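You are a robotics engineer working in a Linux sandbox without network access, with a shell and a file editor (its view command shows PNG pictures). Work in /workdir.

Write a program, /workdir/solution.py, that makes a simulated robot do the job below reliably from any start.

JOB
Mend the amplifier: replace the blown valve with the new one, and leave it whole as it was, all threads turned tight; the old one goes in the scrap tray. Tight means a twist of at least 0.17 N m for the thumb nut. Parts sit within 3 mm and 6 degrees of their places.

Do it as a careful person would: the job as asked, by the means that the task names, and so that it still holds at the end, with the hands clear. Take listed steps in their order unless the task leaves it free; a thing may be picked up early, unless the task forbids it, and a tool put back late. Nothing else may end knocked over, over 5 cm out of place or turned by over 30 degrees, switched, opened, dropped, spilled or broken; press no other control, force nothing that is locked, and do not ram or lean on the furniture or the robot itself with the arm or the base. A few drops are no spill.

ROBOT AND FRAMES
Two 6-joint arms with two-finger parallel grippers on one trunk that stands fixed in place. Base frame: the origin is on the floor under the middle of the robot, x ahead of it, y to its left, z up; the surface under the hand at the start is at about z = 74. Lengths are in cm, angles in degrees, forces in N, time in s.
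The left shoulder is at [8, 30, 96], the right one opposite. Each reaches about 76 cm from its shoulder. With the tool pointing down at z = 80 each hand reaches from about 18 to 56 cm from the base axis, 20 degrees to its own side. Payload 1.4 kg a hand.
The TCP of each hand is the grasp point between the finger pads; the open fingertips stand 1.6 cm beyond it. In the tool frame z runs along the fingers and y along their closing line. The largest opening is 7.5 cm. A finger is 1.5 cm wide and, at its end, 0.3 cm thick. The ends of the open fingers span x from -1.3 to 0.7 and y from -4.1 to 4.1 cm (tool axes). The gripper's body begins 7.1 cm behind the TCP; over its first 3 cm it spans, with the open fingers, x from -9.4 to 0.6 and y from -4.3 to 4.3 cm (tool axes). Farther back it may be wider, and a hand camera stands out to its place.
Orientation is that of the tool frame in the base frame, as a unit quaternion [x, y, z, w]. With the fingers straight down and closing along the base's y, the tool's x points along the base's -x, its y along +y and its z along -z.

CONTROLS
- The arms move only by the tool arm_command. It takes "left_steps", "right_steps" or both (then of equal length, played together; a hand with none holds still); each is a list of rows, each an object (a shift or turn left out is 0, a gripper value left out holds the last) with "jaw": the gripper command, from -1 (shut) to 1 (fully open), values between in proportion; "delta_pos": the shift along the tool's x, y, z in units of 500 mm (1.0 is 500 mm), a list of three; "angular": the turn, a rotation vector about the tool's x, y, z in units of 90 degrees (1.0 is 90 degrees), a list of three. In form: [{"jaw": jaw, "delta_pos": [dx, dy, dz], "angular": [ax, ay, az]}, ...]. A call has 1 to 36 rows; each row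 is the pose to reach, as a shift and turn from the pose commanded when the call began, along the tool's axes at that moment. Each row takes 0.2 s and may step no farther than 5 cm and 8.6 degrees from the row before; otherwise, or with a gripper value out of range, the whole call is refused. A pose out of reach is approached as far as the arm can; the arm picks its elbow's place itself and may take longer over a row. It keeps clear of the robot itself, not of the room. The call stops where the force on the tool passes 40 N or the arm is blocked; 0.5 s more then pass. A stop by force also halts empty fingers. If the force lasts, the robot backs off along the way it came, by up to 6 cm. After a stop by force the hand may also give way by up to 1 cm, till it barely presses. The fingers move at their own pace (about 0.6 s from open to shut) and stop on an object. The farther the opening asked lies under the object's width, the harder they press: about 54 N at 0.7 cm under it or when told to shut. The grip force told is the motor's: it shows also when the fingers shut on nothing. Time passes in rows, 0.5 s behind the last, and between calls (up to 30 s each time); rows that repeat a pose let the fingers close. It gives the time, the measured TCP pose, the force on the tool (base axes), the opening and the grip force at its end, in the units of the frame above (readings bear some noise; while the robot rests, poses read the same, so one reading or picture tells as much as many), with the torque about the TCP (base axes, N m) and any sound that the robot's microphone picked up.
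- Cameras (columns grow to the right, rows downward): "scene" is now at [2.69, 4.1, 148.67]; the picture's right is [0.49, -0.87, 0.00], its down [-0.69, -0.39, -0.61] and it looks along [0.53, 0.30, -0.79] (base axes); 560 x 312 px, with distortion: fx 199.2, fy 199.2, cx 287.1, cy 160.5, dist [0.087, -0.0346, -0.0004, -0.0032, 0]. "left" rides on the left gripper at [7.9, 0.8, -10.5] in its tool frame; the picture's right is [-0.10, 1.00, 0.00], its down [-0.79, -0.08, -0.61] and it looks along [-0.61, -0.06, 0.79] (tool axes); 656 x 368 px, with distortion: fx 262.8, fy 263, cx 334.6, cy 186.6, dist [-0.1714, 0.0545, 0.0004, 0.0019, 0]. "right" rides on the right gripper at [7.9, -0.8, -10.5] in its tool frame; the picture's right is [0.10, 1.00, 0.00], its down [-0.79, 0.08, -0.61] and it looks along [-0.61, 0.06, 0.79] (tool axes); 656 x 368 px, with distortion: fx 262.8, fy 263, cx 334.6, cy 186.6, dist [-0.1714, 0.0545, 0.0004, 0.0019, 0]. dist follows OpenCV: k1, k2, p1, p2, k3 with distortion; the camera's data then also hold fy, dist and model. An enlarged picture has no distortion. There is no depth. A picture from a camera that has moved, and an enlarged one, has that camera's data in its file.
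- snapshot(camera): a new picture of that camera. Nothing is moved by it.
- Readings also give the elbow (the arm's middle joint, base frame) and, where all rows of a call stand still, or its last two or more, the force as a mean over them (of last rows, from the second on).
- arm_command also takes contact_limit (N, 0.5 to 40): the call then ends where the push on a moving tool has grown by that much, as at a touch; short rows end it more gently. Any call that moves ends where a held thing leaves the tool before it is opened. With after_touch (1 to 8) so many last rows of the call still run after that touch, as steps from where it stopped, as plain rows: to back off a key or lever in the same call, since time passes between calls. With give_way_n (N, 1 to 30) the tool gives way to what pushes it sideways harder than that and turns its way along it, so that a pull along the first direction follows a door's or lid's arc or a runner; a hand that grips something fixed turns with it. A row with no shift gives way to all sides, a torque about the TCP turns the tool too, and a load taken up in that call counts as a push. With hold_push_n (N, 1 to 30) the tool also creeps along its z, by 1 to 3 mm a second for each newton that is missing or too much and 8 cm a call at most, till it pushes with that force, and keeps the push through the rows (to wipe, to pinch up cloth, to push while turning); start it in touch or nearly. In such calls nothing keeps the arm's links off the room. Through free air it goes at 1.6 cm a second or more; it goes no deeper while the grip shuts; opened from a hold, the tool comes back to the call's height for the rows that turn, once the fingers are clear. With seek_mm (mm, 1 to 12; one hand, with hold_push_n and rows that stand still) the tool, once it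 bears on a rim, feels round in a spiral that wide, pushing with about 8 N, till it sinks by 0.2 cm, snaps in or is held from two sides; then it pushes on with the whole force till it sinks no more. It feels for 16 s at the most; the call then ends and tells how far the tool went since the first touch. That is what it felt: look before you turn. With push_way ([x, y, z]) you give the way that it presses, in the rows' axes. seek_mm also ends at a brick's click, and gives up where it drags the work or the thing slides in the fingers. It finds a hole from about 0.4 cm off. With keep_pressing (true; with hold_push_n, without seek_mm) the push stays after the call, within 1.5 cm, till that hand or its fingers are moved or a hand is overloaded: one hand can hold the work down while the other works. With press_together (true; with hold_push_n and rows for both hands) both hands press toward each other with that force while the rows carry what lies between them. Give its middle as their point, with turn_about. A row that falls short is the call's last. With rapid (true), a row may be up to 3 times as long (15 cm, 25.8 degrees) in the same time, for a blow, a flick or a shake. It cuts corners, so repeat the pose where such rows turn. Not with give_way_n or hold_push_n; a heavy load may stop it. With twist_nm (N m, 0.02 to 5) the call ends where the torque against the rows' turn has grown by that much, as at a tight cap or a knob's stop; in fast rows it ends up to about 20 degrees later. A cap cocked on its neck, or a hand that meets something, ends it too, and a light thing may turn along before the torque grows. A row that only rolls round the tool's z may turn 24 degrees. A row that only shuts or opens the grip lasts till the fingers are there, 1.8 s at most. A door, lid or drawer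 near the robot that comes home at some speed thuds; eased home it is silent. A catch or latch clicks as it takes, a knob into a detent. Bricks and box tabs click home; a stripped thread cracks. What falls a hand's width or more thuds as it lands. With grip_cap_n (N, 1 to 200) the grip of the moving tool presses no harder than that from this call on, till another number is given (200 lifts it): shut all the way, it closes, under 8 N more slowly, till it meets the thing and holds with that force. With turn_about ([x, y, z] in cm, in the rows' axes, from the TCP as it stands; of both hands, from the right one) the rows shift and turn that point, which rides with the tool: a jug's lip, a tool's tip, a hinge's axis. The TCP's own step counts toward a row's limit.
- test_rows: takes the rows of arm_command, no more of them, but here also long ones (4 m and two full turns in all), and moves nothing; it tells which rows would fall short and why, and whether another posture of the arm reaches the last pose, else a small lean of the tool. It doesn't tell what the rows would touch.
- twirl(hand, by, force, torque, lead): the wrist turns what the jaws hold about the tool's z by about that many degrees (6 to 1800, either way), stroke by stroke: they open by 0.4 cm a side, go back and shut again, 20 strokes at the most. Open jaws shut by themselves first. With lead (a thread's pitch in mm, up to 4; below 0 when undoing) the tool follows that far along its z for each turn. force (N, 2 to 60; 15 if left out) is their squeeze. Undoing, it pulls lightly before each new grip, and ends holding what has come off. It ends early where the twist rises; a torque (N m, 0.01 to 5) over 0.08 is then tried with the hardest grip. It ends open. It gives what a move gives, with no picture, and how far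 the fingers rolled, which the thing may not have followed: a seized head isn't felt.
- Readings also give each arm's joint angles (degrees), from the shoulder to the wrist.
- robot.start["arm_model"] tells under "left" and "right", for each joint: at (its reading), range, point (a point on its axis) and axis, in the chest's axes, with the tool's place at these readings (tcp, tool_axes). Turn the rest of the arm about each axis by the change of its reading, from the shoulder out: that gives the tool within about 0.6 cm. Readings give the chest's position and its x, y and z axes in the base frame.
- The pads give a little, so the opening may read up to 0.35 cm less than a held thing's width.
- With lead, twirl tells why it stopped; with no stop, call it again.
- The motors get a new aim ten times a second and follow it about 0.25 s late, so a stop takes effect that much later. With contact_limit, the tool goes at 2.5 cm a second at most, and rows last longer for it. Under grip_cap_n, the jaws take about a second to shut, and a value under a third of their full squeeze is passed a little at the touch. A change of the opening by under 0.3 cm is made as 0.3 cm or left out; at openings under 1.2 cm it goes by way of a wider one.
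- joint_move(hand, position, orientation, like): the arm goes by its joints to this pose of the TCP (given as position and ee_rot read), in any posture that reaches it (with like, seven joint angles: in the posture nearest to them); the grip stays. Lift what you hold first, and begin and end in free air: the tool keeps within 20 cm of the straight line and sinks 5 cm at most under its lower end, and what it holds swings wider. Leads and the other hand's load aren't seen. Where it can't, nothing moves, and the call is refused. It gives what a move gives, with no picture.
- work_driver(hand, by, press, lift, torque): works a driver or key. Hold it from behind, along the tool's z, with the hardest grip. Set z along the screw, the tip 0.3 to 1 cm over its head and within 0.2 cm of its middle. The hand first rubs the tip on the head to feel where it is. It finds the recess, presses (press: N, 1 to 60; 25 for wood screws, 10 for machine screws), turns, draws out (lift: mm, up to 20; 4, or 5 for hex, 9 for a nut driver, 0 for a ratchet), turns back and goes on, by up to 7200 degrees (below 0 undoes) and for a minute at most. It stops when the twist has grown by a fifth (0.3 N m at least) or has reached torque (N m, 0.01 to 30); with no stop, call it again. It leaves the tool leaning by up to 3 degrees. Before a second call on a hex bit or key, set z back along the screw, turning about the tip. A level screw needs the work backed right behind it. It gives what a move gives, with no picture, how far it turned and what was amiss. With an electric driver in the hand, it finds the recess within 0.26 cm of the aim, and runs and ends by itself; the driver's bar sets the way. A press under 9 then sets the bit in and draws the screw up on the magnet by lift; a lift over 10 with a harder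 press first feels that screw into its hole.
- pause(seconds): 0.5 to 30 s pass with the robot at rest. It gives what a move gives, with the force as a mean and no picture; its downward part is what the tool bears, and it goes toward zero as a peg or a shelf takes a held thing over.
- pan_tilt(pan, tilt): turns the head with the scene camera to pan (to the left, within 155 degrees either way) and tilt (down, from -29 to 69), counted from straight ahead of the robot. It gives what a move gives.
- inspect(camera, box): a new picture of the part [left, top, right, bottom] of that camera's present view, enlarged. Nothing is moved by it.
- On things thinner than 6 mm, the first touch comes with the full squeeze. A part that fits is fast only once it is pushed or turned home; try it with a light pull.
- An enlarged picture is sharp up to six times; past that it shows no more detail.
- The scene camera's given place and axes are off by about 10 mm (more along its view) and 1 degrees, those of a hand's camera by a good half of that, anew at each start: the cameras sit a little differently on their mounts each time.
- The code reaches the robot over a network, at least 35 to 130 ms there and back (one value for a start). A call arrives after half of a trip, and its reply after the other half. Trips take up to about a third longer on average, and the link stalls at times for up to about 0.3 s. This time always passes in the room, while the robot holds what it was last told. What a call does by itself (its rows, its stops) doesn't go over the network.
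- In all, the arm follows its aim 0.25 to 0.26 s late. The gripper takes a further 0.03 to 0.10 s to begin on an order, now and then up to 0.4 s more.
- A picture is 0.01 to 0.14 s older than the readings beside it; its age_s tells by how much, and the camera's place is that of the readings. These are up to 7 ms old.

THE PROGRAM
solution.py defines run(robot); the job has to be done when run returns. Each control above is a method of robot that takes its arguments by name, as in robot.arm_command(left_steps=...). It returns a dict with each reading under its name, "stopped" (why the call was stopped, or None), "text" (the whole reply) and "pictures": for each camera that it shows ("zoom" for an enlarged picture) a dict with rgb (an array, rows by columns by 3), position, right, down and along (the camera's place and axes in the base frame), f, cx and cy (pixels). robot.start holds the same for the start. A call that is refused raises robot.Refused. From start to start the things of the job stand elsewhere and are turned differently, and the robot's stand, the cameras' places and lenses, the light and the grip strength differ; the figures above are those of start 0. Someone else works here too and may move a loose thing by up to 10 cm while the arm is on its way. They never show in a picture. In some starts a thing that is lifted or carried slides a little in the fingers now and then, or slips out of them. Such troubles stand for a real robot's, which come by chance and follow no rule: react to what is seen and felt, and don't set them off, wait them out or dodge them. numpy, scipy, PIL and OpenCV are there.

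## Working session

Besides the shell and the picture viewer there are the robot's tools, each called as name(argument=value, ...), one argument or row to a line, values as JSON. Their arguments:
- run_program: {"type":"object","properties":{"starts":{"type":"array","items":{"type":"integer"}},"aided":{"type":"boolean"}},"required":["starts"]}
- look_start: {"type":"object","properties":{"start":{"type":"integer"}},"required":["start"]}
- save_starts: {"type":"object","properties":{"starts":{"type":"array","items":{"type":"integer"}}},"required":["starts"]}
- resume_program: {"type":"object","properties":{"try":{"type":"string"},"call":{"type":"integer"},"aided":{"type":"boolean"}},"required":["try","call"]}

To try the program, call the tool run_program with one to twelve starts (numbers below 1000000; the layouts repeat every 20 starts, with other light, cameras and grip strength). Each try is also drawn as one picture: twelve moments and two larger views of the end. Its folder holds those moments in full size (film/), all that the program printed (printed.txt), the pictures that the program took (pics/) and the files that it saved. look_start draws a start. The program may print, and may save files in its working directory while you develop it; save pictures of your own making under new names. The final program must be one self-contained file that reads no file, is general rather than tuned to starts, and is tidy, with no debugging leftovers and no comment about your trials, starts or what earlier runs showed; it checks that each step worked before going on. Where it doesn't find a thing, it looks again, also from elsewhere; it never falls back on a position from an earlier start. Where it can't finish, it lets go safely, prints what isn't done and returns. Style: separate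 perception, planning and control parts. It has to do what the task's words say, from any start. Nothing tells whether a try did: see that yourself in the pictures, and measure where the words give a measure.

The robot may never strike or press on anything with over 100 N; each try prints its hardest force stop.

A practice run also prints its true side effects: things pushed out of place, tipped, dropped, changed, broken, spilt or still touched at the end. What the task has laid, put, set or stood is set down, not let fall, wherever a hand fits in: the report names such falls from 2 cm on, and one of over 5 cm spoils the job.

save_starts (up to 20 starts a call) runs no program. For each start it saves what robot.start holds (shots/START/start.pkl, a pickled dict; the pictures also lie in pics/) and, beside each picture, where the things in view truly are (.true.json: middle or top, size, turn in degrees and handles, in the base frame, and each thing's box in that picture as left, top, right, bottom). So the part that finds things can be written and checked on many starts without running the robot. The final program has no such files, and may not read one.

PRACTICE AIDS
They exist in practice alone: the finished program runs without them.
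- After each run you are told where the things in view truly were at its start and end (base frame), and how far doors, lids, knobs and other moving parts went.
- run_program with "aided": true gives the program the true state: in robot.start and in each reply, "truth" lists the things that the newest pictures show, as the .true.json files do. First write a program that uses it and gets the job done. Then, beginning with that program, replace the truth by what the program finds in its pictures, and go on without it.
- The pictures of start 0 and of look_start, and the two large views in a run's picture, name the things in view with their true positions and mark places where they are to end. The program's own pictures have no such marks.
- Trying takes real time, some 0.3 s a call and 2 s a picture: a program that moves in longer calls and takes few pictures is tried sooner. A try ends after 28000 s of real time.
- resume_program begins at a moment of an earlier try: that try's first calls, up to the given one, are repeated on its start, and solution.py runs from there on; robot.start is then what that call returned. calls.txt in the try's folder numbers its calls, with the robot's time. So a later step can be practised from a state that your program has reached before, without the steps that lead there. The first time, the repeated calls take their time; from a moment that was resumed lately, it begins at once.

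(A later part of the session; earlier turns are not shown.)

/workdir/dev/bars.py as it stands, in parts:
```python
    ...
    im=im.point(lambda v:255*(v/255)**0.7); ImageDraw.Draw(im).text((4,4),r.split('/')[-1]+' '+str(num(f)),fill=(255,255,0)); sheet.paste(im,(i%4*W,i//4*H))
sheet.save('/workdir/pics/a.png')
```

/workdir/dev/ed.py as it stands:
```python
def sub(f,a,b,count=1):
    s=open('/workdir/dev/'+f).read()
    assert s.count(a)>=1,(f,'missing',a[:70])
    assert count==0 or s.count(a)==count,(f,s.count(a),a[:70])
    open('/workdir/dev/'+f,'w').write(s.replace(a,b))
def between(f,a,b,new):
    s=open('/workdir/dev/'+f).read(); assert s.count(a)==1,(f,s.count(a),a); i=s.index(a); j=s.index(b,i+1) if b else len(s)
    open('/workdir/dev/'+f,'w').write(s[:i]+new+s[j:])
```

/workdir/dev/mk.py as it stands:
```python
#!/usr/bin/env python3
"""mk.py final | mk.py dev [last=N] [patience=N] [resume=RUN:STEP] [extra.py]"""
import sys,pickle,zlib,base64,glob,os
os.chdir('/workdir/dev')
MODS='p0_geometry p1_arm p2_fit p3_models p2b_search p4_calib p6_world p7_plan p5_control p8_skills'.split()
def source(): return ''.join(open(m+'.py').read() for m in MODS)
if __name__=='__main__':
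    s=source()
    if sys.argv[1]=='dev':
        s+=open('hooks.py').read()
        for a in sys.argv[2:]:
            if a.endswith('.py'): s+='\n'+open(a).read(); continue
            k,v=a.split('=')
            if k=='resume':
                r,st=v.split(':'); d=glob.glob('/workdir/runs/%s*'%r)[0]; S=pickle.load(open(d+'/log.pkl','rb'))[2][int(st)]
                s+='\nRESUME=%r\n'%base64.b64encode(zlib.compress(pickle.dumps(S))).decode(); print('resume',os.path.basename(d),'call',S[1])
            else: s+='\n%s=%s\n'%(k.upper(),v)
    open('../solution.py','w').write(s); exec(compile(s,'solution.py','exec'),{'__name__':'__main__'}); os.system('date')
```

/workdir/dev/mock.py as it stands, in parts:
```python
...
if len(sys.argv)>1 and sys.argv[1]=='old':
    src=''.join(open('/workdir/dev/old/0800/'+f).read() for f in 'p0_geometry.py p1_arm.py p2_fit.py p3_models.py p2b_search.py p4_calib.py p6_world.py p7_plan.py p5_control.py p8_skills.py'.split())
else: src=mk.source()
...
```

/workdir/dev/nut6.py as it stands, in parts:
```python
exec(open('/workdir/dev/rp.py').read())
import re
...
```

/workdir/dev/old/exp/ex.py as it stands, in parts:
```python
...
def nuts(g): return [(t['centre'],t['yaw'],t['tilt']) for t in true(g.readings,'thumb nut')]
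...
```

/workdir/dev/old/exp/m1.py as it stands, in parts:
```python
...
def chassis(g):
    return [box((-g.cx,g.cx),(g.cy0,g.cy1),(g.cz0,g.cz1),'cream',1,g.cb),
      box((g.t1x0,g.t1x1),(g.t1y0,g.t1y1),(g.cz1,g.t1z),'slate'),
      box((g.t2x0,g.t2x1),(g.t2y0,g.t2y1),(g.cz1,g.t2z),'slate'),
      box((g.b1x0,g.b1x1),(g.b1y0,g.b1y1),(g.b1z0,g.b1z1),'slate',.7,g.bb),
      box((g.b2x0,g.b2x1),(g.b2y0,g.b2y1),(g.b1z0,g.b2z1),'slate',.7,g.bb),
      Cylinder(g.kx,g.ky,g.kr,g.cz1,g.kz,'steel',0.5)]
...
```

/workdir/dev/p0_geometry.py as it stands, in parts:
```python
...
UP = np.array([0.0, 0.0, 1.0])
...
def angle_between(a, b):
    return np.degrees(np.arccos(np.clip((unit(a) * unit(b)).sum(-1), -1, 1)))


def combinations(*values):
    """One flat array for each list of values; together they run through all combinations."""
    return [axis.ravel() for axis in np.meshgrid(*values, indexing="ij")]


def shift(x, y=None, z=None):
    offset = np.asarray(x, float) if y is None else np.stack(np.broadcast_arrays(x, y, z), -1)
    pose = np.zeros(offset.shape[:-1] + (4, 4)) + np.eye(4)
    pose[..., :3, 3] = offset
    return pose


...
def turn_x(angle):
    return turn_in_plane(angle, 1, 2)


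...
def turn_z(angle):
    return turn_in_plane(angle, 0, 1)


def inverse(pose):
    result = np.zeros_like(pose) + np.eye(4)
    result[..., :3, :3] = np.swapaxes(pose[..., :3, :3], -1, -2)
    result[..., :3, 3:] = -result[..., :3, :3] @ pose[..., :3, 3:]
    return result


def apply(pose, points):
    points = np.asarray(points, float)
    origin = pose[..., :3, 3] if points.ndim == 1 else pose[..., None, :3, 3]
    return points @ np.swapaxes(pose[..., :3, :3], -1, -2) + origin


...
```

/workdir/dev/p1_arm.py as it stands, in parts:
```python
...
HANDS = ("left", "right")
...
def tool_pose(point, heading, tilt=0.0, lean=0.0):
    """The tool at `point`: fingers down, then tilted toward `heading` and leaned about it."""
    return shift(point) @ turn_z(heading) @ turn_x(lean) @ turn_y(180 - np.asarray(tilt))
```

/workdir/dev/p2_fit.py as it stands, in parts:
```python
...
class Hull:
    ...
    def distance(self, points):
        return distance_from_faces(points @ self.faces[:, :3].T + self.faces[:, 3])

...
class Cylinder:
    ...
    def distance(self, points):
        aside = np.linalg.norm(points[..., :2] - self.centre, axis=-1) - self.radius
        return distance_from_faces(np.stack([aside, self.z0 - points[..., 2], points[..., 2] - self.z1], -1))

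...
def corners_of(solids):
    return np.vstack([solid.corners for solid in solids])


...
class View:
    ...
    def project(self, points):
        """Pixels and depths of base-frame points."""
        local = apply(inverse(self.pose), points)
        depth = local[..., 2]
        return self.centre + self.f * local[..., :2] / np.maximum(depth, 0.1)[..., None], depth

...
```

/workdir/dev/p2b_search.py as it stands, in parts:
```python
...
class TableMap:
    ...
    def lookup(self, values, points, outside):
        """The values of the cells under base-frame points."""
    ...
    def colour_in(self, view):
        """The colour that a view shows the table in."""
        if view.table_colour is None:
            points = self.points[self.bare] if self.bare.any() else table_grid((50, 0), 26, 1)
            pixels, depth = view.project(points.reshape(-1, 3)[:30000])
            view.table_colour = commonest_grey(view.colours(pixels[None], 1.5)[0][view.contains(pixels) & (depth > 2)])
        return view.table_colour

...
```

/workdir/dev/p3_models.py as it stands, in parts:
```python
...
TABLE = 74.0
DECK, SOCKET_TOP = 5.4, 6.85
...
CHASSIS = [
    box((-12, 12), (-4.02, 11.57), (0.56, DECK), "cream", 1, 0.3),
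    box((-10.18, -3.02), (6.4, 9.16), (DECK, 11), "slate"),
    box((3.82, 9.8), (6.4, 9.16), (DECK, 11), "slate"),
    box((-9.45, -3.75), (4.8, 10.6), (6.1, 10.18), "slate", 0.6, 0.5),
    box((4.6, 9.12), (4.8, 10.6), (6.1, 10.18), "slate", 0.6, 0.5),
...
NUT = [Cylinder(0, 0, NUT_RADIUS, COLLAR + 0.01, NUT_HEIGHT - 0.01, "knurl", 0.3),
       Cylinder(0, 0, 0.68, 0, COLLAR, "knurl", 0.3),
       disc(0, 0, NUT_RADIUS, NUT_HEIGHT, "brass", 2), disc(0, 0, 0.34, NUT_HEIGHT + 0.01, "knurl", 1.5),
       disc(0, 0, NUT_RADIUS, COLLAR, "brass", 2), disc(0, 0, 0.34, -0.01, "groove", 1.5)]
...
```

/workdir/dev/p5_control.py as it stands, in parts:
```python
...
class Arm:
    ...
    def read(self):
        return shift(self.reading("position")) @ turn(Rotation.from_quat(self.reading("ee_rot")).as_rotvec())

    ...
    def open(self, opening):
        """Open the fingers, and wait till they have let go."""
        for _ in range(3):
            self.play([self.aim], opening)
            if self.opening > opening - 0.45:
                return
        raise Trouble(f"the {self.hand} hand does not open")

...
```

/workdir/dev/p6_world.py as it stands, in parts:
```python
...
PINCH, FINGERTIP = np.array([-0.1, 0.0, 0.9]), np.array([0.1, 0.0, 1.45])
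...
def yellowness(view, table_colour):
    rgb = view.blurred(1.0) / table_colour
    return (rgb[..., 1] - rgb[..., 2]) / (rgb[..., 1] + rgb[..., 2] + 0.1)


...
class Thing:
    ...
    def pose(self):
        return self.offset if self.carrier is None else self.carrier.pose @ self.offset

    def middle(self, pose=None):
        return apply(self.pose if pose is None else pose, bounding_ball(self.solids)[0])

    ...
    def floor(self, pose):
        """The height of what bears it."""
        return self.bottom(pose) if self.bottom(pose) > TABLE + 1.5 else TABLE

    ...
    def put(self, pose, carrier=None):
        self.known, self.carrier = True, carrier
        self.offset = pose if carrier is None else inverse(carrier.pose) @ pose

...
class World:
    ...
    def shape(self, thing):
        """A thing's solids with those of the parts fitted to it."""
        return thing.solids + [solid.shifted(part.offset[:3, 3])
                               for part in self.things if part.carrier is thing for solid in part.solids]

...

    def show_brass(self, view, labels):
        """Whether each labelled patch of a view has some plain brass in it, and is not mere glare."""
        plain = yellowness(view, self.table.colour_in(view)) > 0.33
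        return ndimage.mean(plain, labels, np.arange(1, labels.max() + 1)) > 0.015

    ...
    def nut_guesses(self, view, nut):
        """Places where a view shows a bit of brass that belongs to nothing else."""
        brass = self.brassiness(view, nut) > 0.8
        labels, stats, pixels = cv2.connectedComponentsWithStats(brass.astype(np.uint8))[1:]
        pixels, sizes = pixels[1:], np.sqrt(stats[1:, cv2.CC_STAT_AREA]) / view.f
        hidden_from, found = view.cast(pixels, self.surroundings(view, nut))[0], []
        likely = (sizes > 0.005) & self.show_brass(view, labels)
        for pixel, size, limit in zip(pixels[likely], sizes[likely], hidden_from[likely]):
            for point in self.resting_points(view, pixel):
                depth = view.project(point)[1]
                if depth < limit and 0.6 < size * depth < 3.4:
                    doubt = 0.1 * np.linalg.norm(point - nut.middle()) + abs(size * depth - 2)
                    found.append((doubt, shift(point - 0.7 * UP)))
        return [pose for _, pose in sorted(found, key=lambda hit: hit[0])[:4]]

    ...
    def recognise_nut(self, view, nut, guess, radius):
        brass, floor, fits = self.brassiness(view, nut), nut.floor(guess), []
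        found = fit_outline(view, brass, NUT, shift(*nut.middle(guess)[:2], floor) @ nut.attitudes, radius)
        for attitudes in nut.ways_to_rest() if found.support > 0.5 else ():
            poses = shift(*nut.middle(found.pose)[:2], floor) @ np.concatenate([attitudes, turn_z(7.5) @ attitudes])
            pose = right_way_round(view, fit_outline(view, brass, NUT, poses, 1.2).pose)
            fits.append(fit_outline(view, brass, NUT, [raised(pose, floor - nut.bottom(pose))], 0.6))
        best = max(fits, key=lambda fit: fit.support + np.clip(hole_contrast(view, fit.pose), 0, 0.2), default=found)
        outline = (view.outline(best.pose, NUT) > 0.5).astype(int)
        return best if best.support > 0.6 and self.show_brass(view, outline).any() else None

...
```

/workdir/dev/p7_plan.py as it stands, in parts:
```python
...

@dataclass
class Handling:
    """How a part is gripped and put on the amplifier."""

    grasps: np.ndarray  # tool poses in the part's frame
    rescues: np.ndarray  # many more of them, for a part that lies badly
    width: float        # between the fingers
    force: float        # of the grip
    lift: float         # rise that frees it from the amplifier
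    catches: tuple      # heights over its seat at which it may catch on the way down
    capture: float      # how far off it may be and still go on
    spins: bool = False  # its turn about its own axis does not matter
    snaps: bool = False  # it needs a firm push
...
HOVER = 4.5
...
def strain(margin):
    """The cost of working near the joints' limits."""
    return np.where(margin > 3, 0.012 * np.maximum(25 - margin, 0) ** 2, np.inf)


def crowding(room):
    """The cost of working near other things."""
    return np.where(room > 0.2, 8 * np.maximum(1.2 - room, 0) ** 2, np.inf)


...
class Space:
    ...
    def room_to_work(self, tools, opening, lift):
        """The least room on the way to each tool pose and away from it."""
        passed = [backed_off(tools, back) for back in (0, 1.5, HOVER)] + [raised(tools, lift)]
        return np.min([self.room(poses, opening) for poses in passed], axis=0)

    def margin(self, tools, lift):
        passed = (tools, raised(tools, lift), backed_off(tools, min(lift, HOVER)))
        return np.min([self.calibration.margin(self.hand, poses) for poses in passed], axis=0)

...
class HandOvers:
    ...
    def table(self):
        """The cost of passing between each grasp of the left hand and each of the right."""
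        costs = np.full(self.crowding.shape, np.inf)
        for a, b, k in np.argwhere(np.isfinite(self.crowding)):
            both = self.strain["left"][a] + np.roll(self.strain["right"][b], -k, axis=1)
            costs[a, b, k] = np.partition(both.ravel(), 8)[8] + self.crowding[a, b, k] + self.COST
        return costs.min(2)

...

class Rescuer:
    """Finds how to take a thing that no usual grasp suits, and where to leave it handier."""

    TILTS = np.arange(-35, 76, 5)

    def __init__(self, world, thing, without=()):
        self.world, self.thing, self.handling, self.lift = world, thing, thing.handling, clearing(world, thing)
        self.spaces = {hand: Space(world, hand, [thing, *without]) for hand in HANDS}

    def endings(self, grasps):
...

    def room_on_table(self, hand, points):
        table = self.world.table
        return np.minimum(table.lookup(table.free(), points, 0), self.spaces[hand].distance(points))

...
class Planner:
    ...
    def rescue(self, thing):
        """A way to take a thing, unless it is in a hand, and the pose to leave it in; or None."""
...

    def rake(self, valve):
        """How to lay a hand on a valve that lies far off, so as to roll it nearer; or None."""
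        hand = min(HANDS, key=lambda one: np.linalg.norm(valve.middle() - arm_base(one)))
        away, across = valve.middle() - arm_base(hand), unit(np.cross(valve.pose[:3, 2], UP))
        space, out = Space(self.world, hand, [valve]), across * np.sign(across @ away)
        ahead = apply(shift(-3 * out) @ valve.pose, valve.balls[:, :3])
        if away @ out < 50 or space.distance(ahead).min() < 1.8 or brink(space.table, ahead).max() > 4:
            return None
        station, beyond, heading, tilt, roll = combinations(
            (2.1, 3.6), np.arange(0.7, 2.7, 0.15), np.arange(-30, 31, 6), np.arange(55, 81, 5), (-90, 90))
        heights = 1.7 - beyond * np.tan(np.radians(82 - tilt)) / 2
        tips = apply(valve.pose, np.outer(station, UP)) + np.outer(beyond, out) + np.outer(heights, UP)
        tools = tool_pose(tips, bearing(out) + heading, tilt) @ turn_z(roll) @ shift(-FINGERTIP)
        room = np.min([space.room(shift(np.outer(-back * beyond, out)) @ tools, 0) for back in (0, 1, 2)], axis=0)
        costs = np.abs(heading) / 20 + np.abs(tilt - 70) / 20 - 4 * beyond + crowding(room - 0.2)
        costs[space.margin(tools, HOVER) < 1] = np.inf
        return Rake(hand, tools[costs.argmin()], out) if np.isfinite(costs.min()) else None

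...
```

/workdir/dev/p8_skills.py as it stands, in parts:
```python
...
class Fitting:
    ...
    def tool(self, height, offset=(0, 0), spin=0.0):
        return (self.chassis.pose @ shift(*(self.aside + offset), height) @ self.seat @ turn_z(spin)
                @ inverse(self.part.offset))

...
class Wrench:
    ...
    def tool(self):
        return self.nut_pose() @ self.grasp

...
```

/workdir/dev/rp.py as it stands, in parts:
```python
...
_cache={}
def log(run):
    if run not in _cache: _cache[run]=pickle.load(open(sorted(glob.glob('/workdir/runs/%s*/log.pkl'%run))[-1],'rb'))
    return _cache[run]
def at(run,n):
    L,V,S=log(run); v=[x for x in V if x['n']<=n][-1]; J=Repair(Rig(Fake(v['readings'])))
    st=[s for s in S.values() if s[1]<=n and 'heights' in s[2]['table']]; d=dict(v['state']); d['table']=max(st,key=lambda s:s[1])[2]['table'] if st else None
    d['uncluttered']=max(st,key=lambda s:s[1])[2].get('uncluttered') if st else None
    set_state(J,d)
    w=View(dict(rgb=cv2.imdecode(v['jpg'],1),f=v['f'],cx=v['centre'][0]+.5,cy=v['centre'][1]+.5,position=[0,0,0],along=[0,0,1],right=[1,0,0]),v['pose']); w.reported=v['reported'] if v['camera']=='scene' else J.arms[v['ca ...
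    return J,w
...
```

```bash
cd /workdir/dev; grep -n "find_near\|look_closely\|TROUBLE\|rescue" ../runs/046_start204/trace.txt | cut -c1-150 | head -24; cat > /tmp/a.py <<'E'
exec(open('/workdir/dev/rp.py').read())
run='046_start204'; L,V,S=log(run)
print([(v['n'],v['camera'][0]) for v in V if 185<v['n']<260])
ims=[]
for n,z in ((193,3),(210,3),(211,1),(214,1)):
    J,w=at(run,n); im=w.rgb.astype(np.uint8).copy()
    if z>1:
        p=w.project(np.array([50,-14,81.]))[0]; im=cv2.getRectSubPix(im,(int(im.shape[1]/z/2),int(im.shape[0]/z/2)),tuple(map(float,p)))
    im=cv2.resize(im,(640,360),interpolation=cv2.INTER_CUBIC); cv2.putText(im,'%d %s'%(w.n,w.camera),(5,20),0,0.6,(255,255,0),2); ims.append(im)
S=np.vstack([np.hstack(ims[:2]),np.hstack(ims[2:])]); cv2.imwrite('/workdir/pics/a.png',S[...,::-1])
E
OMP_NUM_THREADS=1 python3 /tmp/a.py; sed -n 1,75p p3_models.py
```

```text
15:  18   15.2       find_near(scene, amplifier, @[47.6 -9.7 74. ]) ->   
44:  47   70.9       find_near(scene, scrap tray, @[ 26.2 -28.7  74. ]) ->   
49:  48   70.9       find_near(scene, new valve, @[ 47.1 -34.7  75.6]) ->  new valve at [ 43.52 -35.14  75.53] err [ 1.12  0.96 -0.07] tilt 92.1/92 
53:  49   70.9       find_near(scene, valve stand, @[ 38.  -36.7  74. ]) ->   
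54:  50   70.9       find_near(scene, valve stand, @[ 80.2 -25.   74. ]) ->   
55:  51   70.9       find_near(scene, valve stand, @[ 71.5 -31.4  74. ]) ->   
59:  55   76.9         look_closely(scrap tray) ->  scrap tray at [ 23.32 -27.68  75.49] err [ 0.72  3.12 -0.01] tilt 0.0/0 
60:  55   76.9       find_near(scene, scrap tray, @[ 26.2 -28.7  74. ]) ->  scrap tray at [ 23.32 -27.68  75.49] err [ 0.72  3.12 -0.01] tilt 0.0/0 
64:  59   79.4       find_near(scene, scrap tray, @[ 26.2 -28.7  74. ]) ->  scrap tray at [ 23.32 -27.68  75.49] err [ 0.72  3.12 -0.01] tilt 0.0/0 
69:  64   90.7       find_near(right, scrap tray, @[ 25.5 -27.5  74. ]) ->  scrap tray at [ 23.21 -27.86  75.51] err [0.61 2.94 0.01] tilt 0.4/0 
130: 181  254.6     !! TROUBLE the right arm was stopped (stopped in row 7 (right hand): the held thing left the tool; the commanded pose is now the m
139: 195  264.9       find_near(scene, thumb nut, @[56.3 -3.4 79.3]) ->  thumb nut at [ 45.18 -11.77  97.24] err [ 5.38 -2.07  6.64] tilt 3.6/0 
147: 203  268.6       find_near(scene, thumb nut, @[56.3 -3.4 79.3]) ->  thumb nut at [ 45.18 -11.77  97.24] err [ 5.38 -2.07  6.64] tilt 3.6/0 
150: 207  270.8       find_near(scene, thumb nut, @[56.8 -3.3 79.3]) ->  thumb nut at [ 45.18 -11.77  97.24] err [ 5.38 -2.07  6.64] tilt 3.6/0 
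154: 214  279.6           find_near(right, thumb nut, @[ 50.4 -13.7  80.5]) ->  thumb nut at [ 50.06 -12.21  80.53] err [ 0.16  1.29 -0.07] tilt 90.0/
155: 214  279.6         look_closely(thumb nut) ->  thumb nut at [ 50.06 -12.21  80.53] err [ 0.16  1.29 -0.07] tilt 90.0/90 
156: 214  279.6       find_near(scene, thumb nut, @[ 51.  -13.4  79.3]) ->  thumb nut at [ 50.06 -12.21  80.53] err [ 0.16  1.29 -0.07] tilt 90.0/90 
159: 218  286.8   rescue(thumb nut)
160: 218  286.8     rescue(thumb nut) -> None  cpu 4.5
161: 218  286.8     !! TROUBLE found no way to get at the thumb nut
168: 228  297.8   rescue(thumb nut)
169: 228  297.8     rescue(thumb nut) -> None  cpu 4.1
170: 228  297.8     !! TROUBLE found no way to get at the thumb nut
177: 238  308.2   rescue(thumb nut)
[(190, 's'), (193, 's'), (194, 's'), (195, 's'), (198, 's'), (201, 's'), (202, 's'), (203, 's'), (206, 's'), (207, 's'), (210, 's'), (211, 's'), (214, 'r'), (218, 's'), (224, 's'), (225, 's'), (228, 's'), (234, 's'), (235, 's'), (238, 's'), (247, 'r'), (253, 'r'), (255, 'r')]


# =============================================================================
# Perception: shapes of the parts. The amplifier's frame stands on the table under
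# the middle socket, x along the row of valves, y toward the back.
# =============================================================================

TABLE = 74.0
DECK, SOCKET_TOP = 5.4, 6.85
STUD_X, STUD_TOP = 6.8, 17.3
NUT_RADIUS, NUT_HEIGHT, COLLAR = 1.23, 1.3, 0.3
CAGE_HEIGHT, HANDLE_HEIGHT = 10.6, 2.0
SHIELD_HEIGHT = 8.8
BAR_HEIGHT = 0.8

CHASSIS = [
    box((-12, 12), (-4.02, 11.57), (0.56, DECK), "cream", 1, 0.3),
    box((-10.18, -3.02), (6.4, 9.16), (DECK, 11), "slate"),
    box((3.82, 9.8), (6.4, 9.16), (DECK, 11), "slate"),
    box((-9.45, -3.75), (4.8, 10.6), (6.1, 10.18), "slate", 0.6, 0.5),
    box((4.6, 9.12), (4.8, 10.6), (6.1, 10.18), "slate", 0.6, 0.5),
    Cylinder(0.3, 7.77, 1.37, DECK, 10.6, "steel", 0.5),
    Cylinder(0, 0, 1.63, DECK, SOCKET_TOP, "china", 0.5),
    disc(0, 0, 1.05, SOCKET_TOP, "groove"),
    disc(0, 0, 0.7, SOCKET_TOP + 0.01, "china"),
] + [solid for side in (-1, 1) for solid in (
    Cylinder(side * STUD_X, 0, 0.295, DECK, STUD_TOP - 0.1, "steel"),
    Cylinder(side * 4.2, 0, 1.1, DECK, 6.7, "china", 0.3),
    Cylinder(side * 4.2, 0, 0.9, 6.7, 11.1, "glass", 0))]


def cage_solids():
    x, y, half = 8.23, 2.68, 0.14
    solids = [box((-8.5, 8.5), (-2.8, 2.8), (10.33, CAGE_HEIGHT), "slate"),
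              box((-2.39, 2.39), (-0.7, 0.7), (10.3, CAGE_HEIGHT + HANDLE_HEIGHT), "brown", 1, 0.15)]

    def strip(x0, x1, y0, y1, heights, weight):
        solids.append(box((x0 - half, x1 + half), (y0 - half, y1 + half), heights, "black", weight, creases=False))

    for side in (-1, 1):
        for place in np.linspace(-x, x, 8):
            strip(place, place, side * y, side * y, (0.6, 9.6), 0.4)
        for place in (-1.0, 1.0):
            strip(side * x, side * x, place, place, (0.6, 9.6), 0.4)
        for heights in ((0, 0.6), (9.6, 10.33)):
            strip(-x, x, side * y, side * y, heights, 0.7)
            strip(side * x, side * x, 2 * half - y, y - 2 * half, heights, 0.7)
    return solids


CAGE = cage_solids()
CAGE_BULK = [box((-8.5, 8.5), (-2.8, 2.8), (0, CAGE_HEIGHT), "slate"), CAGE[1]]
NUT = [Cylinder(0, 0, NUT_RADIUS, COLLAR + 0.01, NUT_HEIGHT - 0.01, "knurl", 0.3),
       Cylinder(0, 0, 0.68, 0, COLLAR, "knurl", 0.3),
       disc(0, 0, NUT_RADIUS, NUT_HEIGHT, "brass", 2), disc(0, 0, 0.34, NUT_HEIGHT + 0.01, "knurl", 1.5),
       disc(0, 0, NUT_RADIUS, COLLAR, "brass", 2), disc(0, 0, 0.34, -0.01, "groove", 1.5)]
SHIELD = [Cylinder(0, 0, 2.04, 0, SHIELD_HEIGHT, "red"), disc(0, 0, 1.09, SHIELD_HEIGHT, "maroon")]
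BAR = [box((-7.59, 7.59), (-0.89, 0.89), (0, BAR_HEIGHT), "brown")] + [
    disc(x, 0, 0.4, BAR_HEIGHT, "groove") for x in (-STUD_X, STUD_X)]


def valve_solids(base_colour):
    return [Cylinder(0, 0, 0.98, 0.15, 1.35, "slate", 0.15),
            Cylinder(0, 0, 1.57, 1.35, 2.82, base_colour, 1.5),
            Cylinder(0, 0, 1.43, 2.82, 6.5, "glass", 0.6),
            Cylinder(0, 0, 1.48, 6.5, 6.9, "glass", 0.6),
            Cylinder(0, 0, 1.1, 6.9, 7.8, "glass", 0)]


TRAY_FLOOR = 0.4
TRAY = [Hull([(sx * (6.47 - inset - dx), sy * (4.97 - inset - dy), z) for inset, z in ((0, 3), (0.22, 0))
              for dx, dy in ((0, 0.5), (0.5, 0)) for sx in (-1, 1) for sy in (-1, 1)], "blue", creases=False)]
TRAY_BULK = [box((-6.1, 6.1), (-4.6, 4.6), (0, TRAY_FLOOR), "blue")] + [solid for side in (-1, 1) for solid in (
    box((-6.5, 6.5), (side * 4.6, side * 5), (0, 3), "blue"),
    box((side * 6.1, side * 6.5), (-4.6, 4.6), (0, 3), "blue"))]
```

View /workdir/pics/a.png

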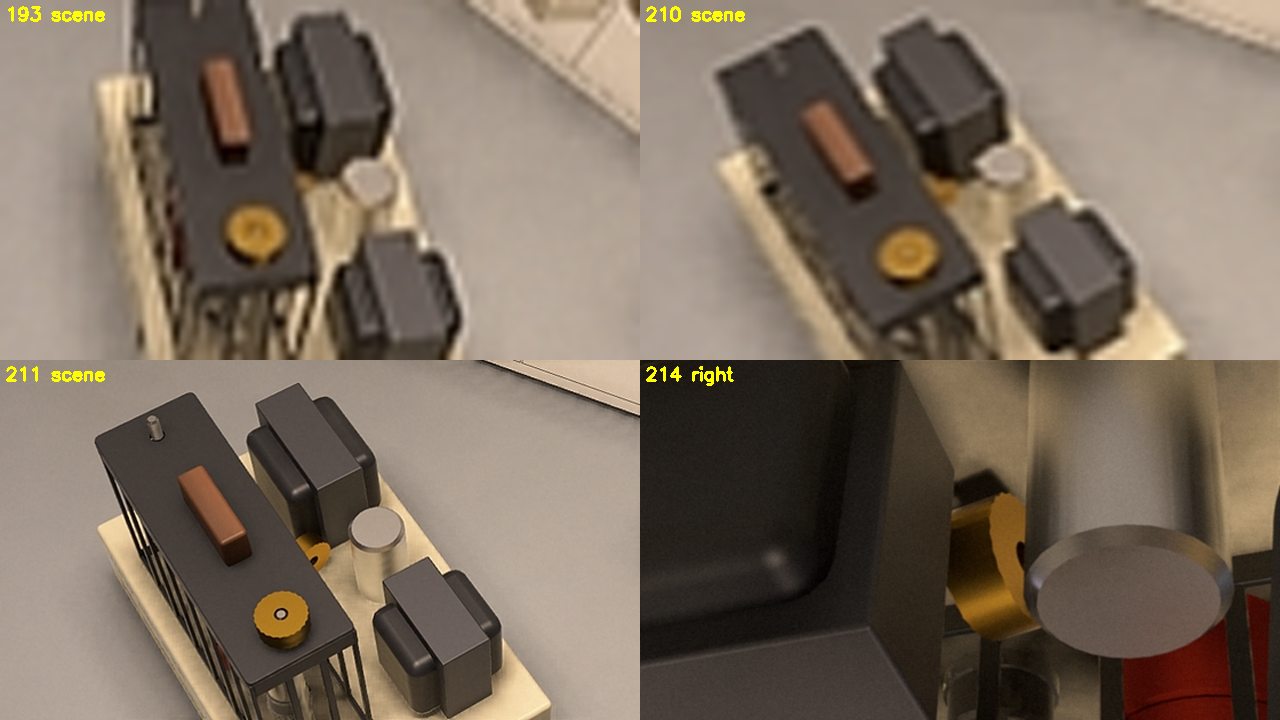

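```bash
cd /workdir/dev; python3 - <<'E'
exec(open('ed.py').read())
sub('p6_world.py','''    def show_brass(self, view, labels):
        """Whether each labelled patch of a view has some plain brass in it, and is not mere glare."""
        plain = yellowness(view, self.table.colour_in(view)) > 0.33
''','''    def show_brass(self, view, labels, least):
        """Whether each labelled patch of a view is at least so yellow in places, and not mere glare."""
        plain = yellowness(view, self.table.colour_in(view)) > least
''')
sub('p6_world.py','self.show_brass(view, labels)\n','self.show_brass(view, labels, 0.26)\n')
sub('p6_world.py','self.show_brass(view, outline)','self.show_brass(view, outline, 0.33)')
E
sed -n 76,140p p3_models.py; cat > /tmp/a.py <<'E'
exec(open('/workdir/dev/rp.py').read())
np.set_printoptions(precision=2,suppress=True,linewidth=190)
run='046_start204'; J,w=at(run,210); W=J.world
print([np.round(p[:3,3]).astype(int).tolist() for p in W.nut_guesses(w,W.nuts[0] if not W.nuts[0].known else W.nuts[1])])
L,V,S=log(run); print({k:s[1] for k,s in S.items()})
E
OMP_NUM_THREADS=1 python3 /tmp/a.py; grep -n "== step\|stand_up\|TROUBLE" ../runs/046_start204/trace.txt | cut -c1-110
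```

```text
STAND = [box((-5.2, 5.2), (-2.5, 2.5), (0, 1.8), "wood", 1, 0.15)] + [
    disc(x, 0, 1.05, 1.8, "groove") for x in (-2.7, 2.7)]

CAMERA_MOUNT = {hand: frame((7.92, 0.76 * side, -10.5), (-0.6087, -0.0597 * side, 0.7912), (-0.0975 * side, 0.9952, 0))
                for hand, side in SIDE.items()}


def finger_solids(opening):
    """The gripper in its tool frame. Each section is (front x, back x, z, pad, thickness)."""
    solids = [box((-9.4, 0.7), (-opening / 2 - 3.3, opening / 2 + 3.3), (-10, -4.99), "black", 0)]
    for side in (-1, 1):
        def corners(*points):
            return [(x, side * (opening / 2 - 0.04 + y), z) for x, y, z in points]
        tip = corners((0.72, 0, 1.37), (-0.48, 0, 1.55), (0.72, 0.216, 1.37), (-0.48, 0.216, 1.55))
        knee = corners((0.676, 0.068, -0.97), (-2.75, 0.068, -0.97), (0.676, 0.645, -0.97), (-2.75, 0.3, -0.97))
        root = corners((0.536, 0.433, -5), (-6.42, 0.433, -5), (0.536, 2.463, -5), (-6.42, 0.5, -5))
        solids += [Hull(tip + knee, "black", creases=False), Hull(knee + root, "black", creases=False)]
    return solids


TRUNK = [box((-10, 17.2), (-38, 38), (70, 92), "black", 0)]


def balls(xs, ys, zs, radius):
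    """Rows of x, y, z and radius for a lattice of balls."""
    return np.column_stack(combinations(xs, ys, zs, radius))


def cover(solids):
    """A lattice of balls that fills the box around some solids."""
    corners = corners_of(solids)
    low, high = corners.min(0), corners.max(0)
    radius = min(2.1, (high - low).min() / 2)
    counts = np.ceil((high - low - 2 * radius) / (1.5 * radius) - 0.01).astype(int) + 1
    return balls(*map(np.linspace, low + radius, high - radius, counts), 1.2 * radius)


def finger_balls(opening):
    sections = ((1.2, -0.35, 0.33), (0.5, -0.9, 0.4), (-0.3, -1.6, 0.5), (-1.3, -2.5, 0.7),
                (-2.7, -3.6, 0.95), (-4.3, -5.0, 1.25), (-6.0, -7.0, 1.8))
    blades = [balls(np.linspace(back, 0.7 - 0.9 * radius, 3), side * (opening / 2 + radius - 0.2), z, radius)
              for z, back, radius in sections for side in (-1, 1)]
    heels = [balls(-8.85, side * (opening / 2 + np.array([1.15, 1.95])), -5.65, 1.0) for side in (-1, 1)]
    return np.vstack(blades + heels)


LINK_BALLS = {
    1: balls(0, 0, (14, 20, 26), 4.5),
    2: balls(-6, 0, (1, 6, 11, 16, 20), 3.8),
    3: np.vstack([balls(0, 0, 0, 4.3), balls(-3, 0, 3, 3.8)]),
    4: np.vstack([balls((-4.5, -7.5), 0, 0.5, 3.8), balls(-6.5, 0, -3, 3.3)]),
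    6: np.vstack([balls((-7.8, -4.4, -1), (-3, 0, 3), -8.6, 2.0), balls(-4.4, 0, (-11.5, -14.5, -17.5), 3.4),
                  balls(-8.5, np.linspace(-3.4, 3.4, 5), -8, 1.3), balls(-8.5, (-3.4, 3.4), -9.4, 1.3),
                  balls(-8, 0, -11.5, 2.0), balls((0, 2, 4, 6), 0, -11.2, 1.0), balls(8.5, 0, -11.3, 2.2)])}


def arm_balls(hand, joints, opening, load=np.zeros((0, 4))):
    """Centres and radii of balls that cover an arm, and a load given in its tool frame."""
    frames = arm_frames(hand, joints)
    groups = [(6, finger_balls(opening)), *LINK_BALLS.items(), (6, load)]
    return (np.concatenate([apply(frames[link], rows[:, :3]) for link, rows in groups], -2),
            np.concatenate([rows[:, 3] for _, rows in groups]))
[[51, -13, 79]]
{0: 0, 1: 68, 2: 244, 3: 307, 4: 336, 5: 362, 6: 422, 7: 464, 8: 535, 9: 579, 10: 619, 11: 671, 12: 759}
1:   0    0.0 == step 0
76:  68   97.5 == step 1
130: 181  254.6     !! TROUBLE the right arm was stopped (stopped in row 7 (right hand): the held thing left t
142: 198  266.8 stand_up(thumb nut)
161: 218  286.8     !! TROUBLE found no way to get at the thumb nut
167: 228  297.8 stand_up(thumb nut)
170: 228  297.8     !! TROUBLE found no way to get at the thumb nut
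176: 238  308.2 stand_up(thumb nut)
179: 238  308.2     !! TROUBLE found no way to get at the thumb nut
183: 244  319.4 == step 2
225: 307  425.2 stand_up(thumb nut)
226: 307  425.2 == step 3
254: 336  461.5 stand_up(guard cage)
255: 336  461.5 == step 4
282: 362  490.7 stand_up(keeper bar)
283: 362  490.7 == step 5
311: 395  531.1 stand_up(valve shield)
312: 395  531.1 stand_up(thumb nut)
315: 395  531.1     !! TROUBLE found no way to get at the thumb nut
322: 406  543.0 stand_up(thumb nut)
325: 406  543.0     !! TROUBLE found no way to get at the thumb nut
331: 416  552.2 stand_up(thumb nut)
334: 416  552.2     !! TROUBLE found no way to get at the thumb nut
338: 422  562.1 stand_up(thumb nut)
339: 422  562.1 == step 6
381: 464  622.5 == step 7
437: 535  720.3 == step 8
477: 579  776.0 == step 9
512: 619  828.9 == step 10
551: 671  895.5 == step 11
609: 759 1038.8 == step 12
615: 759 1038.8       !! TROUBLE found no way to get at the thumb nut
627: 770 1052.1       !! TROUBLE found no way to get at the thumb nut
```

```bash
cd /workdir/dev; python3 - <<'E'
exec(open('ed.py').read())
sub('p7_plan.py','''class Rescuer:
''','''@dataclass
class Drag:
    """Shut fingertips laid on a nut, and the level shift that draws it out of a corner."""

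    cost: float
    hand: str
    tool: np.ndarray
    way: np.ndarray


class Rescuer:
''')
sub('p7_plan.py','''    def room_on_table(self, hand, points):''','''    def ways_out(self, hand):
        """The level shifts along which a nut slides freely to more room, the best first, and their costs."""
        space, table, nut = self.spaces[hand], self.world.table, self.thing
        foot = np.r_[nut.middle()[:2], nut.floor(nut.pose)]
        heading, length = combinations(np.arange(0, 360, 15), (1.5, 2.5, 3.5))
        ways = length[:, None] * turn_z(heading)[:, :3, 0]
        room = space.distance(foot + 1.3 * UP + np.linspace(0, 1, 5)[:, None, None] * ways)
        borne = (space.distance(foot + ways - 1.5 * UP) < -1.2 if foot[2] > TABLE
                 else table.lookup(table.inland, foot + ways, 0) > 3)
        usable = borne & (room > np.minimum(room[0], 1.1) - 0.05).all(0)
        costs = 0.3 * length - 4 * np.minimum(space.distance(foot + ways + 3.5 * UP), 3.5)
        best = np.argsort(np.where(usable, costs, np.inf))[:min(12, usable.sum())]
        return ways[best], costs[best]

    def drags(self, hand):
        """The best way, if there is one, for a hand to draw a nut to where it has more room."""
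        space, nut = self.spaces[hand], self.thing
        top = np.r_[nut.middle()[:2], apply(nut.pose, corners_of(NUT))[:, 2].max()]
        heading, tilt, lean = combinations(np.arange(0, 360, 15), np.arange(-30, 61, 10), (-20, 0, 20))
        tools = tool_pose(top + 0.1 * UP, heading, tilt) @ turn_x(lean) @ shift(-FINGERTIP)
        costs = np.hypot(tilt, lean) / 20 + strain(space.margin(tools, HOVER))
        tools, costs = tools[np.isfinite(costs)], costs[np.isfinite(costs)]
        costs += crowding(space.room_to_work(tools, 0, HOVER)) if len(tools) else 0
        best = np.argsort(costs)[:min(30, np.isfinite(costs).sum())]
        for way, cost in zip(*self.ways_out(hand)) if len(best) else ():
            room = np.minimum(space.room(shift(way / 2) @ tools[best], 0),
                              space.room_to_work(shift(way) @ tools[best], 0, HOVER))
            totals = cost + costs[best] + crowding(room) + strain(space.margin(shift(way) @ tools[best], HOVER))
            if np.isfinite(totals.min()):
                yield Drag(totals.min(), hand, tools[best[totals.argmin()]], way)

    def room_on_table(self, hand, points):''')
sub('p7_plan.py','''    def rake(self, valve):''','''    def drag(self, nut):
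        """How to draw a nut out of a corner, or None."""
        rescuer = Rescuer(self.world, nut)
        return min((drag for hand in HANDS for drag in rescuer.drags(hand)), key=lambda one: one.cost, default=None)

    def rake(self, valve):''')
E
grep -n "def distance" -A7 p2_fit.py | head -40; grep -n "def tool_pose" -A6 p0_geometry.py
cat > dr1.py <<'E'
exec(open('/workdir/dev/rp.py').read())
np.set_printoptions(precision=1,suppress=True,linewidth=190)
rng=np.random.default_rng(int(sys.argv[1])); tot=dict(ok=0,drag1=0,drag2=0,none=0)
for run in sys.argv[2:]:
    L,V,S=log(run); J,w=at(run,S[6][1]+3); W=J.world; P=J.planner; nut=W.nuts[0]
    if run=='046_start204':
        nut=[n for n in W.nuts if n.pose[2,3]>78][0]; t=time.time(); d=P.drag(nut); print('204',apply(inverse(W.chassis.pose),nut.middle()),d and (d.cost,d.hand,d.way,angle_between(d.tool[:3,2],-UP)),time.time()-t)
    k=0
    while k<9:
        x,y=rng.uniform(-11.5,11.5),rng.uniform(-3.5,11); rim=rng.random()<0.3
        local=shift(x,y,DECK)@(nut.attitudes[1+rng.integers(24)] if rim else nut.attitudes[0]); mid=apply(local,(0,0,.7))
        clear=min(s.distance(np.array([[mid[0],mid[1],DECK+1.2]]))[0] for s in CHASSIS[1:])
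        if clear<(0.9 if rim else 1.23): continue
        k+=1; nut.put(W.chassis.pose@local); res='none'; log_=[]
        for n in range(3):
            if P.rescue(nut): res='ok' if n==0 else 'drag%d'%n; break
            d=P.drag(nut) if n<2 else None
            if d is None: break
            log_.append((d.hand[0],round(d.cost),(inverse(W.chassis.pose)[:3,:3]@d.way)[:2])); nut.put(shift(d.way)@nut.pose)
        tot[res]+=1
        if res!='ok': print(run[-3:],mid[:2],'rim' if rim else 'flat',res,log_,flush=True)
    _cache.clear()
print(tot)
E
(OMP_NUM_THREADS=1 timeout 400 python3 dr1.py 1 046_start204 050_start232 050_start235 > /tmp/o1.txt 2>&1 & OMP_NUM_THREADS=1 timeout 400 python3 dr1.py 2 050_start233 050_start238 050_start241 > /tmp/o2.txt 2>&1; wait); cat /tmp/o[12].txt
```

```text
21:def distance_from_faces(heights):
22-    """Signed distance from a solid, given the heights over its square-set faces."""
23-    return np.linalg.norm(np.maximum(heights, 0), axis=-1) + np.minimum(heights.max(-1), 0)
24-
25-
26-class Hull:
27-    """A convex solid. `weight` is the trust in its edges; at 0 it only hides things."""
28-
--
73:    def distance(self, points):
74-        return distance_from_faces(points @ self.faces[:, :3].T + self.faces[:, 3])
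75-
76-    def shifted(self, offset):
77-        return Hull(self.corners + offset, self.colour, self.weight, self.bevel, self.creases)
78-
79-
80-class Cylinder:
--
126:    def distance(self, points):
127-        aside = np.linalg.norm(points[..., :2] - self.centre, axis=-1) - self.radius
128-        return distance_from_faces(np.stack([aside, self.z0 - points[..., 2], points[..., 2] - self.z1], -1))
129-
130-    def shifted(self, offset):
131-        return Cylinder(*(self.centre + offset[:2]), self.radius, self.z0 + offset[2], self.z1 + offset[2],
132-                        self.colour, self.weight)
133-
--
148:    def distance(self, points):
149-        return (cdist(points, self.corners) - self.radii).min(1)
150-
151-
152-def box(xs, ys, zs, colour, weight=1.0, bevel=0.0, creases=True):
153-    return Hull(list(itertools.product(xs, ys, zs)), colour, weight, bevel, creases)
154-
155-
204 [-2.4  4.7  6.6] (np.float64(-0.6631464398369293), 'right', array([-1.4,  0.4,  0. ]), np.float64(43.95820700261778)) 0.7812552452087402
204 [-4.3  2.6] flat none []
204 [-2.1  4.5] rim none [('r', -2, array([ 1.4, -0.6])), ('r', -3, array([2.5, 0.3]))]
204 [-8.4  2.3] rim none [('r', 4, array([-1.5, -0.2])), ('r', 1, array([-0.9, -1.2]))]
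204 [-10.6   4.2] flat none []
204 [0.2 3.9] flat none [('r', 3, array([1.4, 0.6])), ('r', 1, array([-1.5, -0.2]))]
204 [-7.1 -2.3] flat drag2 [('l', -11, array([-2.5, -0.3])), ('l', -8, array([-1.2,  0.9]))]
232 [-7.4  2.2] rim drag1 [('l', -10, array([-3.2, -1.4]))]
232 [-3.1  3. ] flat none []
232 [4.4 3.8] rim none [('l', 4, array([-1.4, -0.6])), ('l', -3, array([-1.4,  0.5]))]
235 [-2.4 10.1] rim none [('r', 5, array([1.5, 0.1])), ('r', 3, array([1.5, 0.1]))]
235 [5.9 1.7] flat drag1 [('r', -4, array([3.5, 0.2]))]
235 [-2.7  2. ] flat none []
235 [-8.6 -0.3] flat drag1 [('r', -7, array([-1.6, -1.9]))]
235 [0.7 5.4] rim none []
235 [0.9 3. ] flat none []
{'ok': 12, 'drag1': 3, 'drag2': 1, 'none': 11}
233 [3.9 2.6] flat none []
233 [-7.2  1.5] flat drag1 [('l', -5, array([-3.4, -0.7]))]
233 [3.3 2.4] flat none []
233 [4.6 3.1] flat none []
233 [7.7 2.1] flat drag1 [('l', -10, array([ 2.9, -1.9]))]
238 [-9.2  3. ] flat drag1 [('l', -12, array([-1.5, -2. ]))]
238 [2.8 3.8] flat none []
238 [ 0.2 10.5] rim none [('l', 3, array([-1.5, -0.2]))]
238 [-3.1  4.1] rim none [('l', 3, array([ 1.4, -0.6])), ('l', -3, array([1.2, 0.9]))]
238 [2.8 2.1] flat none []
241 [6.7 2.4] flat drag1 [('r', -7, array([ 3.4, -0.7]))]
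241 [ 2.4 10.5] rim none [('l', 2, array([-2.5, -0.2])), ('l', 8, array([-1.5, -0.1]))]
241 [-0.7  5. ] flat none []
241 [-2.5  4.7] flat none []
{'ok': 13, 'drag1': 4, 'drag2': 0, 'none': 10}
```

```bash
cd /workdir/dev; cp p7_plan.py old/p7_with_drag.py; cp old/1750/p7_plan.py p7_plan.py; diff <(cat old/1750/p[0-8]*.py) <(cat p[0-8]*.py) | head -90; ./mk.py dev patience=8
```

```text
887,890c887,890
<             trials = poses @ shift(middle) @ jitter(random, len(poses), sizes, sizes / extent) @ shift(-middle)
<             trial_scores = joint_score(clues, trials)
<             better = trial_scores > scores
<             poses[better], scores[better] = trials[better], trial_scores[better]
---
>             nudged = poses @ shift(middle) @ jitter(random, len(poses), sizes, sizes / extent) @ shift(-middle)
>             nudged_scores = joint_score(clues, nudged)
>             better = nudged_scores > scores
>             poses[better], scores[better] = nudged[better], nudged_scores[better]
1162a1163,1165
> SETBACKS = (Trouble, IndexError, ValueError)  # the last two come of fits and plans with nothing to go on
> 
> 
1381a1385,1389
> def yellowness(view, table_colour):
>     rgb = view.blurred(1.0) / table_colour
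>     return (rgb[..., 1] - rgb[..., 2]) / (rgb[..., 1] + rgb[..., 2] + 0.1)
> 
> 
1572,1573c1580
<         rgb = view.without_glare().blurred(1.0) / self.table.colour_in(view)
<         brass = np.clip(5 * (rgb[..., 1] - rgb[..., 2]) / (rgb[..., 1] + rgb[..., 2] + 0.1) - 0.5, 0, 1)
---
>         brass = np.clip(5 * yellowness(view.without_glare(), self.table.colour_in(view)) - 0.5, 0, 1)
1578a1586,1590
>     def show_brass(self, view, labels, least):
>         """Whether each labelled patch of a view is at least so yellow in places, and not mere glare."""
>         plain = yellowness(view, self.table.colour_in(view)) > least
>         return ndimage.mean(plain, labels, np.arange(1, labels.max() + 1)) > 0.015
> 
1634c1646
<         stats, pixels = cv2.connectedComponentsWithStats(brass.astype(np.uint8))[2:]
---
>         labels, stats, pixels = cv2.connectedComponentsWithStats(brass.astype(np.uint8))[1:]
1637c1649,1650
<         for pixel, size, limit in zip(pixels[sizes > 0.005], sizes[sizes > 0.005], hidden_from[sizes > 0.005]):
---
>         likely = (sizes > 0.005) & self.show_brass(view, labels, 0.26)
>         for pixel, size, limit in zip(pixels[likely], sizes[likely], hidden_from[likely]):
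1663c1676,1677
<         return best if best.support > 0.6 else None
---
>         outline = (view.outline(best.pose, NUT) > 0.5).astype(int)
>         return best if best.support > 0.6 and self.show_brass(view, outline, 0.33).any() else None
3285c3299
<             except Trouble as trouble:
---
>             except SETBACKS as trouble:
3303c3317
<             except Trouble as trouble:
---
>             except SETBACKS as trouble:
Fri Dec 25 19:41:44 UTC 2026
```

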